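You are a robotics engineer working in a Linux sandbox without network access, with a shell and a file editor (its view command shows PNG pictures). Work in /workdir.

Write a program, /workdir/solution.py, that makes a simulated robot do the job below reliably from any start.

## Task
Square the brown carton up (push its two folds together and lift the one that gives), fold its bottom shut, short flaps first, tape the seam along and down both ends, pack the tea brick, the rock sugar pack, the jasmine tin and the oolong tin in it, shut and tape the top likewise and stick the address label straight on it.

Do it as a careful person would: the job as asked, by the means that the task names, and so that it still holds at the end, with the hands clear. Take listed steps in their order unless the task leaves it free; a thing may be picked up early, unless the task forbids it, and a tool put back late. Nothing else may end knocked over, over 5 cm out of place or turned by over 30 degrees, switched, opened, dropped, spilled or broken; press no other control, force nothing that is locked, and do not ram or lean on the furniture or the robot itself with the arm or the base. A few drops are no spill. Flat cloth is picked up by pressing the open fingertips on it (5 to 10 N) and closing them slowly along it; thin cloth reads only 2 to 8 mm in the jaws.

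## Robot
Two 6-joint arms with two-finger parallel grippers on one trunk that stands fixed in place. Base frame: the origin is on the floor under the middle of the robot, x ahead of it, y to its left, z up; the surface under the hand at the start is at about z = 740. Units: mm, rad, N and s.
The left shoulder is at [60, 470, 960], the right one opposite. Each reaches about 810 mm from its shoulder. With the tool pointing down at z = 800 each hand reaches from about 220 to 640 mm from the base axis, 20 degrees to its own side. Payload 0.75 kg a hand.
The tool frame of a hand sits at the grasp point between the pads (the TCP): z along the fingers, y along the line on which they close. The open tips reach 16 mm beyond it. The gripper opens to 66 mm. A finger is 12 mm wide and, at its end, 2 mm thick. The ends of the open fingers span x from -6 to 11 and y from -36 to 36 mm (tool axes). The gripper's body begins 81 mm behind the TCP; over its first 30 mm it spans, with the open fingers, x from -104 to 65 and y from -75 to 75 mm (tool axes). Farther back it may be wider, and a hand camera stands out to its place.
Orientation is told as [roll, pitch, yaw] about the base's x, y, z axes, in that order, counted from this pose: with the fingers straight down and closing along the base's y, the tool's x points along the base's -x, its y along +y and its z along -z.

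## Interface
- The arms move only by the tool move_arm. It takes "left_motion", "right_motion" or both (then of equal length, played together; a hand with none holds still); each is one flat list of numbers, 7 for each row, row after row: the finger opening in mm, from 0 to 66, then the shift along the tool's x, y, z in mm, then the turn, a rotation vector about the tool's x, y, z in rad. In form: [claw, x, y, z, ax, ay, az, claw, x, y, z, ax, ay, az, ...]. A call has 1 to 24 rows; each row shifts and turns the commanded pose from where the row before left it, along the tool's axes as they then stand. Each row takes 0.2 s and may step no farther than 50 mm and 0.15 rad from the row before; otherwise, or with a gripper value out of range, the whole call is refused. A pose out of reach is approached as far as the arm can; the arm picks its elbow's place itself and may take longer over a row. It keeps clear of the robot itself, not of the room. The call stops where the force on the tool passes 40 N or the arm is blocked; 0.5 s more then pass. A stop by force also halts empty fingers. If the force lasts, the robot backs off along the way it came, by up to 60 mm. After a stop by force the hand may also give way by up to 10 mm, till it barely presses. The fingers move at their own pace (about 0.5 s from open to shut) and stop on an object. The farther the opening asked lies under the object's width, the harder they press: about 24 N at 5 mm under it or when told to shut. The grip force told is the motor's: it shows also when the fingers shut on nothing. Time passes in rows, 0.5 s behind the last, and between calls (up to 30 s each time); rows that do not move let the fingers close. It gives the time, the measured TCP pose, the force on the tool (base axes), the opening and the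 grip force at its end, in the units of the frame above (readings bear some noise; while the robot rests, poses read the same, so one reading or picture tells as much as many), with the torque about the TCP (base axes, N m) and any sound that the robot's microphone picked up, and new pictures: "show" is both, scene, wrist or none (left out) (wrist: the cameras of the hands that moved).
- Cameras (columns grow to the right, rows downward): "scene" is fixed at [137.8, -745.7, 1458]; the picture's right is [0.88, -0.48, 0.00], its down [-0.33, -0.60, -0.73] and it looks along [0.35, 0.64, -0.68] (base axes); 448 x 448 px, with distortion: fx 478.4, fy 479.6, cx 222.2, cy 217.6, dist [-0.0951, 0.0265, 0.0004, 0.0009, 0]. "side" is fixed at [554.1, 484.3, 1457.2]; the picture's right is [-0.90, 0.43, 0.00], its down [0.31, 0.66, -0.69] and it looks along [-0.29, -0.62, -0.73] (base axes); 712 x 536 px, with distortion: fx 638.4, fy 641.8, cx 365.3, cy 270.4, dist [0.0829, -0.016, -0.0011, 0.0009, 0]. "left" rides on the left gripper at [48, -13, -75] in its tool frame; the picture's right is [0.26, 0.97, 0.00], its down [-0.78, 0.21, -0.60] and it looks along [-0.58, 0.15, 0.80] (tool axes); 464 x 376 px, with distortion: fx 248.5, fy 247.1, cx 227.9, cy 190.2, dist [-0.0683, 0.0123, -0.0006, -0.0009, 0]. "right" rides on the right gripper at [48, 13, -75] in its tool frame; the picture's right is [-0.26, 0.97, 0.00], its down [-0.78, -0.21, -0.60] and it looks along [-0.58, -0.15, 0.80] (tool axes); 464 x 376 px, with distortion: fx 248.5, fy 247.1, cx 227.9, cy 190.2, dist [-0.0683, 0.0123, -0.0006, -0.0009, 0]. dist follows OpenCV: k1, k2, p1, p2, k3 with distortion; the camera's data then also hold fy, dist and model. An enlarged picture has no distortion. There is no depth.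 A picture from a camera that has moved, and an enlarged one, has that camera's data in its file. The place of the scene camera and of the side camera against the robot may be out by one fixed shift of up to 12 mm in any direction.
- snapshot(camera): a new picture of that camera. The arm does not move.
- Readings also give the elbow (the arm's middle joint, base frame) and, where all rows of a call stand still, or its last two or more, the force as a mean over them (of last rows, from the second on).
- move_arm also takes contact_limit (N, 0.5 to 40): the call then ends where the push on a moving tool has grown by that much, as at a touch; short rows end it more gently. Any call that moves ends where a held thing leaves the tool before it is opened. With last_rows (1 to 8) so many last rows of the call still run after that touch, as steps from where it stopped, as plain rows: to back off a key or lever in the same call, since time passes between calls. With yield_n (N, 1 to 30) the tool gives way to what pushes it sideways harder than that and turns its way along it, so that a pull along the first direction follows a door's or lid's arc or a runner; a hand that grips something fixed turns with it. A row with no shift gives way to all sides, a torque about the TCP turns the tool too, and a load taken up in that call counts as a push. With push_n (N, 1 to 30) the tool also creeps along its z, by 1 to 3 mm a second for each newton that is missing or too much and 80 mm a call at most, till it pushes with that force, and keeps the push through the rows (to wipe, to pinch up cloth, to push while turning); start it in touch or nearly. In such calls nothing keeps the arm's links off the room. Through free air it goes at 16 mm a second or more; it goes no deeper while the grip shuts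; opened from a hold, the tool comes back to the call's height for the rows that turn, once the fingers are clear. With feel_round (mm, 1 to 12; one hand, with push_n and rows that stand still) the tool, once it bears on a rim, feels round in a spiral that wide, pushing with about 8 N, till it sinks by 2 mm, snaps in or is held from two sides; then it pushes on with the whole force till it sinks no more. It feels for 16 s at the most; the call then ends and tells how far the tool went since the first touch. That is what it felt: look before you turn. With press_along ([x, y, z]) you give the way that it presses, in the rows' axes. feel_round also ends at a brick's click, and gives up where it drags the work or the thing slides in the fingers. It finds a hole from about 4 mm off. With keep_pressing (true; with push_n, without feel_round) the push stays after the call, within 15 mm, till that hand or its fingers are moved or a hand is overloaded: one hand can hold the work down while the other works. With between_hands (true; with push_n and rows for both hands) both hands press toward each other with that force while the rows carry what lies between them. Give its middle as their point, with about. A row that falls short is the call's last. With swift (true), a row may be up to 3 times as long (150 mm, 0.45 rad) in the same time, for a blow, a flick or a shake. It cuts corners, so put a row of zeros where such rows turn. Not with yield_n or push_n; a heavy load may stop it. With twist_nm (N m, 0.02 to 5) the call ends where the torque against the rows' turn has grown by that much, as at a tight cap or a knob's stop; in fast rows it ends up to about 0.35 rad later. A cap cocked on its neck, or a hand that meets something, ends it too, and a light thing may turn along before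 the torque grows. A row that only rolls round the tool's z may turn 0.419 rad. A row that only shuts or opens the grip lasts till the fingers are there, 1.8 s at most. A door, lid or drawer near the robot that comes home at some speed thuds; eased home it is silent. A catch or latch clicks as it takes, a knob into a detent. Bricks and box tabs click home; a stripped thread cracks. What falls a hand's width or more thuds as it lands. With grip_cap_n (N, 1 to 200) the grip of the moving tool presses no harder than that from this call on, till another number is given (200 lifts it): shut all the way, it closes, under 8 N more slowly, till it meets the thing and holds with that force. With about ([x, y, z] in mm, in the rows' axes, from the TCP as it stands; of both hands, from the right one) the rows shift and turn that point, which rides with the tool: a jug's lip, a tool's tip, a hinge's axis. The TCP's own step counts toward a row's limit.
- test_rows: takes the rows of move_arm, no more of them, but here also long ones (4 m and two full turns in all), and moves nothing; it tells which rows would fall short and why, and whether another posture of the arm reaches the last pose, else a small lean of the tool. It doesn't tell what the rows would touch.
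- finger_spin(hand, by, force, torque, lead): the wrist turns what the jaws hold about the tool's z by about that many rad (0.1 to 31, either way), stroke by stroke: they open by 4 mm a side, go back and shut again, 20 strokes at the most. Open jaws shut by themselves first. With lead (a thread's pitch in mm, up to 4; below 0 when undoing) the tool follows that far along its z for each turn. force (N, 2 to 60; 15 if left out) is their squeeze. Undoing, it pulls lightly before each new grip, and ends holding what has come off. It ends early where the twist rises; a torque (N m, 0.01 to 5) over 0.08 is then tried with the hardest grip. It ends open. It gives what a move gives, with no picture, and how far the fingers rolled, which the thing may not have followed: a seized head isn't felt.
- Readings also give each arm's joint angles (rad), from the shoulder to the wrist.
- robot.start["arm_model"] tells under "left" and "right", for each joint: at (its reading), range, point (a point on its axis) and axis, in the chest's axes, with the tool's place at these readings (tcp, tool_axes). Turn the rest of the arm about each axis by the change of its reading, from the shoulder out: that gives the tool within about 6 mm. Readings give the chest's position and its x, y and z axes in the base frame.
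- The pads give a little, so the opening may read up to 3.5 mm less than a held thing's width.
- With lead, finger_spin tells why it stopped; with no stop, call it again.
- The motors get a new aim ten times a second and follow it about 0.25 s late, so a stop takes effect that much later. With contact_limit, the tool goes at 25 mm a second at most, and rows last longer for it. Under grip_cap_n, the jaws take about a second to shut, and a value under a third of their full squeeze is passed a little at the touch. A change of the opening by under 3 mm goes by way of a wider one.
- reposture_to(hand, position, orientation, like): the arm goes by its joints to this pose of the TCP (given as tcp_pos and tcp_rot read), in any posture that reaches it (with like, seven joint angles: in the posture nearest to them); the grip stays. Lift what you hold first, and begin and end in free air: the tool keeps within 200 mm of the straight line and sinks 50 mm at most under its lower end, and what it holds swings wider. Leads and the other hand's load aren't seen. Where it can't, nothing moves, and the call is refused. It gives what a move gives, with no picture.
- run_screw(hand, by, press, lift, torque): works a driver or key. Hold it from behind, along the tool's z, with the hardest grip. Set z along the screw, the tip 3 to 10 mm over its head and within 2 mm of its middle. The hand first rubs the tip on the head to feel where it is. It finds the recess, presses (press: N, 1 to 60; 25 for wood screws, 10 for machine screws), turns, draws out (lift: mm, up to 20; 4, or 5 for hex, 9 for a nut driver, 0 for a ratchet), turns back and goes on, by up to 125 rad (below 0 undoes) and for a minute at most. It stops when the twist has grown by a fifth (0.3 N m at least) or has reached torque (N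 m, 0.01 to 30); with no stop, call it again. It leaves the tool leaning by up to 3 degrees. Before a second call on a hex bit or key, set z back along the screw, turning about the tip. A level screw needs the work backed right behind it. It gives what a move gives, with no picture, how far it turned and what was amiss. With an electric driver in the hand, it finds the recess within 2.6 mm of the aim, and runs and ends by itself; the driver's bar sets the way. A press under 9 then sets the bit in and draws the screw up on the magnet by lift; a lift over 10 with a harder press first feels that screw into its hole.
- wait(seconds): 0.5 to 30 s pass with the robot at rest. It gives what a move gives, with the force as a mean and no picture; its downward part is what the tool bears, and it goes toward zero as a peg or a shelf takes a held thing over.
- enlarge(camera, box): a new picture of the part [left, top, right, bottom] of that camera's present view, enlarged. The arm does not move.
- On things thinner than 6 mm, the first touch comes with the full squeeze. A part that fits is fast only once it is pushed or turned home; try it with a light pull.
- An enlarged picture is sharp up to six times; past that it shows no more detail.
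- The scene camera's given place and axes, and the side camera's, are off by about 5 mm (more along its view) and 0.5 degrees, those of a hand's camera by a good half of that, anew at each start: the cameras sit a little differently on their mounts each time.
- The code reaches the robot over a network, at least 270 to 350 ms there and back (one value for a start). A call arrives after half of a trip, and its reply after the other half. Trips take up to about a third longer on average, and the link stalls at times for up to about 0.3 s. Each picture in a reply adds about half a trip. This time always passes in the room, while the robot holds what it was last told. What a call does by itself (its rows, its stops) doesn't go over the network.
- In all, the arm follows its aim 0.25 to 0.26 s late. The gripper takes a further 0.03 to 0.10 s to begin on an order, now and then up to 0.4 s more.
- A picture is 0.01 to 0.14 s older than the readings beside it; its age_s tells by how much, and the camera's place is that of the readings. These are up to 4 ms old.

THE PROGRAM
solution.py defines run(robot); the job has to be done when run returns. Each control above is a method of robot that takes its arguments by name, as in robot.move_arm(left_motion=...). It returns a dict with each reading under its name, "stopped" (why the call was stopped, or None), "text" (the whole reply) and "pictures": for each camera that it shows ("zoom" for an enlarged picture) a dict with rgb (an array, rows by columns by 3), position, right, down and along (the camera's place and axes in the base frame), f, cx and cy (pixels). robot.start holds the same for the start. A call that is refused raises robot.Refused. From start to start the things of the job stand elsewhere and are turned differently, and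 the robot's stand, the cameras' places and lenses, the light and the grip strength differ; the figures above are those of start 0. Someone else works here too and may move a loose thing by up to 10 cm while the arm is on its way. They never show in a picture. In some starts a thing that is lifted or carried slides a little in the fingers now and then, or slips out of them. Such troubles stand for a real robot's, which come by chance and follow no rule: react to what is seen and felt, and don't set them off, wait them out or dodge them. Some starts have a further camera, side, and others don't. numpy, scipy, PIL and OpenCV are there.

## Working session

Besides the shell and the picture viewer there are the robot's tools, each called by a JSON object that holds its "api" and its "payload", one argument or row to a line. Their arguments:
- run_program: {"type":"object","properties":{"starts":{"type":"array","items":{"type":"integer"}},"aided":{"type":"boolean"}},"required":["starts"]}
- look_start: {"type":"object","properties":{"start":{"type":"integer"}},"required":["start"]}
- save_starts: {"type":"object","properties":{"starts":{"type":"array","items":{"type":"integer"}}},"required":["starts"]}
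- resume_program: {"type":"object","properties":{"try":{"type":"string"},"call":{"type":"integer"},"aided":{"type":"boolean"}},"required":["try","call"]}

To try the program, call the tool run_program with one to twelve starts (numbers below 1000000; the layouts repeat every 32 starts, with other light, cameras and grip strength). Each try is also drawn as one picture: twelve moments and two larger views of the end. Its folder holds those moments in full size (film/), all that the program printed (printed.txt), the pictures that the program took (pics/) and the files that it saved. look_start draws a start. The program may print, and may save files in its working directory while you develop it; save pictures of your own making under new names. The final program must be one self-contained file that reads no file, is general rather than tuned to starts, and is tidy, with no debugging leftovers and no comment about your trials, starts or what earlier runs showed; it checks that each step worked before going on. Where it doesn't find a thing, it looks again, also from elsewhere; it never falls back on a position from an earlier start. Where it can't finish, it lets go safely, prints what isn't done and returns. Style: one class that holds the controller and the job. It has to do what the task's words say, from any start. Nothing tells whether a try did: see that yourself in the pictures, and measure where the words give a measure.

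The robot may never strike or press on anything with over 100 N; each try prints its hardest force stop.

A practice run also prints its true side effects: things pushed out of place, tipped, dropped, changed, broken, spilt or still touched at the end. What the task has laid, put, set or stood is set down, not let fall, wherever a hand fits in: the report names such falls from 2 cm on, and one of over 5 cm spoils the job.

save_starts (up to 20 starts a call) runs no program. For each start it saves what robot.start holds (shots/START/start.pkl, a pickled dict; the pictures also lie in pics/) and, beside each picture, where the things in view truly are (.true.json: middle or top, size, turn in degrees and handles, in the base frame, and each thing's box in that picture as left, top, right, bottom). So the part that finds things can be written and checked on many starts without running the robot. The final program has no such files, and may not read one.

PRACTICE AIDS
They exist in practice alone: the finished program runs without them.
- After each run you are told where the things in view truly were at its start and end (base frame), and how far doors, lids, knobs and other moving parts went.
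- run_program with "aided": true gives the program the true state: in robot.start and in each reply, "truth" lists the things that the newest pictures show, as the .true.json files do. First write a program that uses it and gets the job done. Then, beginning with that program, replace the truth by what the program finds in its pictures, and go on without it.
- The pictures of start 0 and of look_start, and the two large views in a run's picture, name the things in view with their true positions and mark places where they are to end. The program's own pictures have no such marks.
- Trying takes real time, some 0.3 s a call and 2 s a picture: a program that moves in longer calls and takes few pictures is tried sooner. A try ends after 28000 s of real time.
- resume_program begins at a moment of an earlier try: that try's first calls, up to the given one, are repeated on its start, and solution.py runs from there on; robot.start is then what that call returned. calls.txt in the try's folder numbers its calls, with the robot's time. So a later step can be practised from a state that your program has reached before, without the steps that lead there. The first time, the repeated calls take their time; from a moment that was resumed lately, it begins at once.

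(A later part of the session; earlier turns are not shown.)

{"api": "run_program", "payload": {
  "starts": [7,14],
  "aided": true
}}

```text
start 7: the program ran to its end; ended at 987 s after 462 calls; force stops 0; side effects: none; picture: runs/101_start7/film.png
truly, at the start (base frame, mm): brown carton middle [420.0, -190.0, 742.0], turned -90.0 degrees; tea brick middle [449.0, 41.0, 753.0], turned 155.0 degrees; brown carton inside top [375.0, -190.0, 823.0], turned -90.0 degrees; rock sugar pack middle [527.0, 179.0, 758.0], turned -177.0 degrees; jasmine tin middle [410.0, 151.0, 760.0], turned 84.0 degrees; oolong tin middle [618.0, -65.0, 760.0], turned -180.0 degrees; address label middle [583.0, 60.0, 815.0], turned -90.0 degrees; brown carton front bottom flap middle [329.0, -190.0, 742.0], turned to 0.0 degrees (shut 90.0, open 0.0); brown carton left bottom flap middle [333.0, -160.0, 748.0], turned to 0.0 degrees (shut 90.0, open 0.0); brown carton back bottom flap middle [329.0, -350.0, 751.0], turned to 0.0 degrees (shut 90.0, open 0.0); brown carton left wall middle [420.0, -160.0, 748.0], turned to 2.0 degrees (shut 90.0, open 0.0); brown carton back wall middle [420.0, -350.0, 751.0], turned to 178.0 degrees (shut 90.0, open 0.0); brown carton right bottom flap middle [333.0, -380.0, 745.0], turned to -0.0 degrees (shut 90.0, open 0.0); brown carton right wall middle [420.0, -380.0, 745.0], turned to 2.0 degrees (shut 90.0, open 0.0); brown carton left top flap middle [507.0, -160.0, 748.0], turned to 0.0 degrees (shut 90.0, open 0.0); brown carton front top flap middle [511.0, -190.0, 742.0], turned to 0.0 degrees (shut 90.0, open 0.0)
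truly, at the end (base frame, mm): brown carton middle [470.0, -176.0, 792.0], turned -70.0 degrees; tea brick middle [402.0, -162.0, 760.0], turned -110.0 degrees; rock sugar pack middle [336.0, 22.0, 758.0], turned -179.0 degrees; jasmine tin middle [410.0, 151.0, 760.0], turned 84.0 degrees; oolong tin middle [295.0, 178.0, 760.0], turned 171.0 degrees; address label middle [583.0, 60.0, 815.0], turned -90.0 degrees; brown carton back top flap middle [317.0, -232.0, 884.0], turned to 0.7 degrees (shut 90.0, open 0.0); brown carton right top flap middle [432.0, -309.0, 880.0], turned to 0.4 degrees (shut 90.0, open 0.0); brown carton back wall middle [317.0, -233.0, 792.0], turned to 90.1 degrees (shut 90.0, open 0.0); brown carton right wall middle [432.0, -309.0, 792.0], turned to 89.9 degrees (shut 90.0, open 0.0); brown carton front top flap middle [471.0, -175.0, 884.0], turned to -0.7 degrees (shut 90.0, open 0.0); brown carton left top flap middle [355.0, -99.0, 880.0], turned to 0.2 degrees (shut 90.0, open 0.0); brown carton right bottom flap middle [418.0, -271.0, 745.0], turned to 89.7 degrees (shut 90.0, open 0.0); brown carton back bottom flap middle [355.0, -218.0, 742.0], turned to 90.0 degrees (shut 90.0, open 0.0); red tape gun middle [450.0, -590.0, 769.0], turned 11.0 degrees; brown carton left wall middle [355.0, -99.0, 792.0], turned to 89.9 degrees (shut 90.0, open 0.0)
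truly, parts that move: brown carton front bottom flap turns from 90 (shut) to 0 (open) degrees: 0 at the start, 0 to 90.3 on the way, 90 at the end; brown carton left bottom flap turns from 90 (shut) to 0 (open) degrees: 0 at the start, 0 to 119 on the way, 89.7 at the end; brown carton back bottom flap turns from 90 (shut) to 0 (open) degrees: 0 at the start, -3.7 to 90.3 on the way, 90 at the end; brown carton left wall turns from 90 (shut) to 0 (open) degrees: 2 at the start, 2 to 135 on the way, 89.9 at the end; brown carton back wall turns from 90 (shut) to 0 (open) degrees: 178 at the start, 45 to 178 on the way, 90.1 at the end; brown carton right bottom flap turns from 90 (shut) to 0 (open) degrees: -0 at the start, -0 to 106.3 on the way, 89.7 at the end; brown carton right wall turns from 90 (shut) to 0 (open) degrees: 2 at the start, 2 to 135 on the way, 89.9 at the end; brown carton left top flap turns from 90 (shut) to 0 (open) degrees: 0 at the start, 0 to 0.2 on the way, 0.2 at the end
451 Once more, as the rock sugar pack is not to be seen.
462 Traceback (most recent call last):
  File "solution.py", line 1959, in run
    f(robot)
    ~^^^^^^^
  File "solution.py", line 2040, in run
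    job(robot)
    ~~~^^^^^^^
  File "solution.py", line 2029, in job
    step()
    ~~~~^^
  File "solution.py", line 1765, in pack
    self.attempt(self.pack_one, name, tries=5)
    ~~~~~~~~~~~~^^^^^^^^^^^^^^^^^^^^^^^^^^^^^^
  File "solution.py", line 897, 
^^^^^^^^^^^^^^^^^^^^^^^^^^^^^^^^^^^^^^^^^^^^^^^^^^^^^^^^^^^^^^^^^^^^^^
                               flipped)
                               ^^^^^^^^
  File "solution.py", line 652, in solve
    return inverse(hand, position - self.arms[hand].shift, axes, flipped)
                         ~~~~~~~~~^~~~~~~~~~~~~~~~~~~~~~~
ValueError: operands could not be broadcast together with shapes (0,) (3,)

start 14: the program ran to its end; ended at 528 s after 247 calls; force stops 0; side effects: parcel back bottom is still touched; parcel front bottom is still touched; parcel gun is still touched; picture: runs/101_start14/film.png
truly, at the start (base frame, mm): brown carton middle [420.0, -190.0, 742.0], turned -90.0 degrees; tea brick middle [423.0, -9.0, 753.0], turned -104.0 degrees; brown carton inside top [375.0, -190.0, 823.0], turned -90.0 degrees; rock sugar pack middle [457.0, 124.0, 758.0], turned -18.0 degrees; jasmine tin middle [320.0, 5.0, 760.0], turned -80.0 degrees; oolong tin middle [329.0, 166.0, 760.0], turned -129.0 degrees; address label middle [583.0, 60.0, 815.0], turned -90.0 degrees; brown carton back wall middle [420.0, -350.0, 751.0], turned to 178.0 degrees (shut 90.0, open 0.0); brown carton back top flap middle [511.0, -350.0, 751.0], turned to 0.0 degrees (shut 90.0, open 0.0); brown carton right wall middle [420.0, -380.0, 745.0], turned to 2.0 degrees (shut 90.0, open 0.0); brown carton left wall middle [420.0, -160.0, 748.0], turned to 2.0 degrees (shut 90.0, open 0.0); brown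 carton front top flap middle [511.0, -190.0, 742.0], turned to 0.0 degrees (shut 90.0, open 0.0); brown carton right top flap middle [507.0, -380.0, 745.0], turned to -0.0 degrees (shut 90.0, open 0.0); brown carton back bottom flap middle [329.0, -350.0, 751.0], turned to 0.0 degrees (shut 90.0, open 0.0); brown carton left top flap middle [507.0, -160.0, 748.0], turned to 0.0 degrees (shut 90.0, open 0.0); brown carton right bottom flap middle [333.0, -380.0, 745.0], turned to -0.0 degrees (shut 90.0, open 0.0)
truly, at the end (base frame, mm): brown carton middle [331.0, -180.0, 871.0], turned -69.0 degrees; tea brick middle [411.0, 24.0, 753.0], turned -110.0 degrees; brown carton inside top [407.0, -151.0, 916.0], turned -69.0 degrees; rock sugar pack middle [457.0, 124.0, 758.0], turned -18.0 degrees; jasmine tin middle [320.0, 5.0, 760.0], turned -80.0 degrees; oolong tin middle [329.0, 166.0, 760.0], turned -129.0 degrees; address label middle [583.0, 60.0, 815.0], turned -90.0 degrees; brown carton left bottom flap middle [381.0, -84.0, 918.0], turned to 90.0 degrees (shut 90.0, open 0.0); red tape gun middle [477.0, -321.0, 1064.0], turned 111.0 degrees; brown carton left wall middle [367.0, -46.0, 871.0], turned to 89.9 degrees (shut 90.0, open 0.0); brown carton back bottom flap middle [445.0, -136.0, 922.0], turned to 90.3 degrees (shut 90.0, open 0.0); brown carton front bottom flap middle [369.0, -165.0, 922.0], turned to 90.3 degrees (shut 90.0, open 0.0); brown carton back wall middle [483.0, -121.0, 871.0], turned to 90.1 degrees (shut 90.0, open 0.0); brown carton right bottom flap middle [433.0, -217.0, 918.0], turned to 90.0 degrees (shut 90.0, open 0.0); brown carton left top flap middle [367.0, -47.0, 784.0], turned to 1.4 degrees (shut 90.0, open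 0.0); brown carton back top flap middle [482.0, -121.0, 780.0], turned to 1.3 degrees (shut 90.0, open 0.0)
truly, parts that move: brown carton back wall turns from 90 (shut) to 0 (open) degrees: 178 at the start, 45 to 178 on the way, 90.1 at the end; brown carton back top flap turns from 90 (shut) to 0 (open) degrees: 0 at the start, 0 to 2 on the way, 1.3 at the end; brown carton right wall turns from 90 (shut) to 0 (open) degrees: 2 at the start, 2 to 135 on the way, 89.9 at the end; brown carton left wall turns from 90 (shut) to 0 (open) degrees: 2 at the start, 2 to 135 on the way, 89.9 at the end; brown carton front top flap turns from 90 (shut) to 0 (open) degrees: 0 at the start, 0 to 7.7 on the way, 1.3 at the end; brown carton right top flap turns from 90 (shut) to 0 (open) degrees: -0 at the start, -0 to -0 on the way, 0 at the end; brown carton back bottom flap turns from 90 (shut) to 0 (open) degrees: 0 at the start, -2.2 to 90.3 on the way, 90.3 at the end; brown carton left top flap turns from 90 (shut) to 0 (open) degrees: 0 at the start, 0 to 1.4 on the way, 1.4 at the end
197 Once more, as a pose is out of the right arm's reach.
205 Once more, as the left hand is held up.
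215 Once more, as the right hand is held up.
222 Once more, as the left hand is held up.
243 !! step 5 taping the bottom: a pose is out of the right arm's reach ['attempt', 'tape_once', 'lay_tape', 'go', 'move']
```

```bash
cd /workdir; wc -l src/*; cat build.sh; cat tmp/run.py
```

```text
   238 src/a_base.py
   359 src/b_vision.py
   520 src/c_control.py
   189 src/d_square.py
    94 src/e_shut.py
   177 src/f_tape.py
    29 src/g_turn.py
   159 src/h_pack.py
    97 src/i_label.py
    29 src/x_job.py
     4 src/y_run.py
   145 src/z_dev.py
  2040 total
#!/bin/bash
# build.sh [tail.py] : with a tail builds the dev version
cd /workdir
if [ -n "$1" ]; then cat src/[a-x]_*.py src/z_dev.py "$1" > solution.py; else cat src/[a-y]_*.py > solution.py; fi
python3 -c "import ast;ast.parse(open('solution.py').read())"

@guarded
def run(robot):
    job(robot)
```

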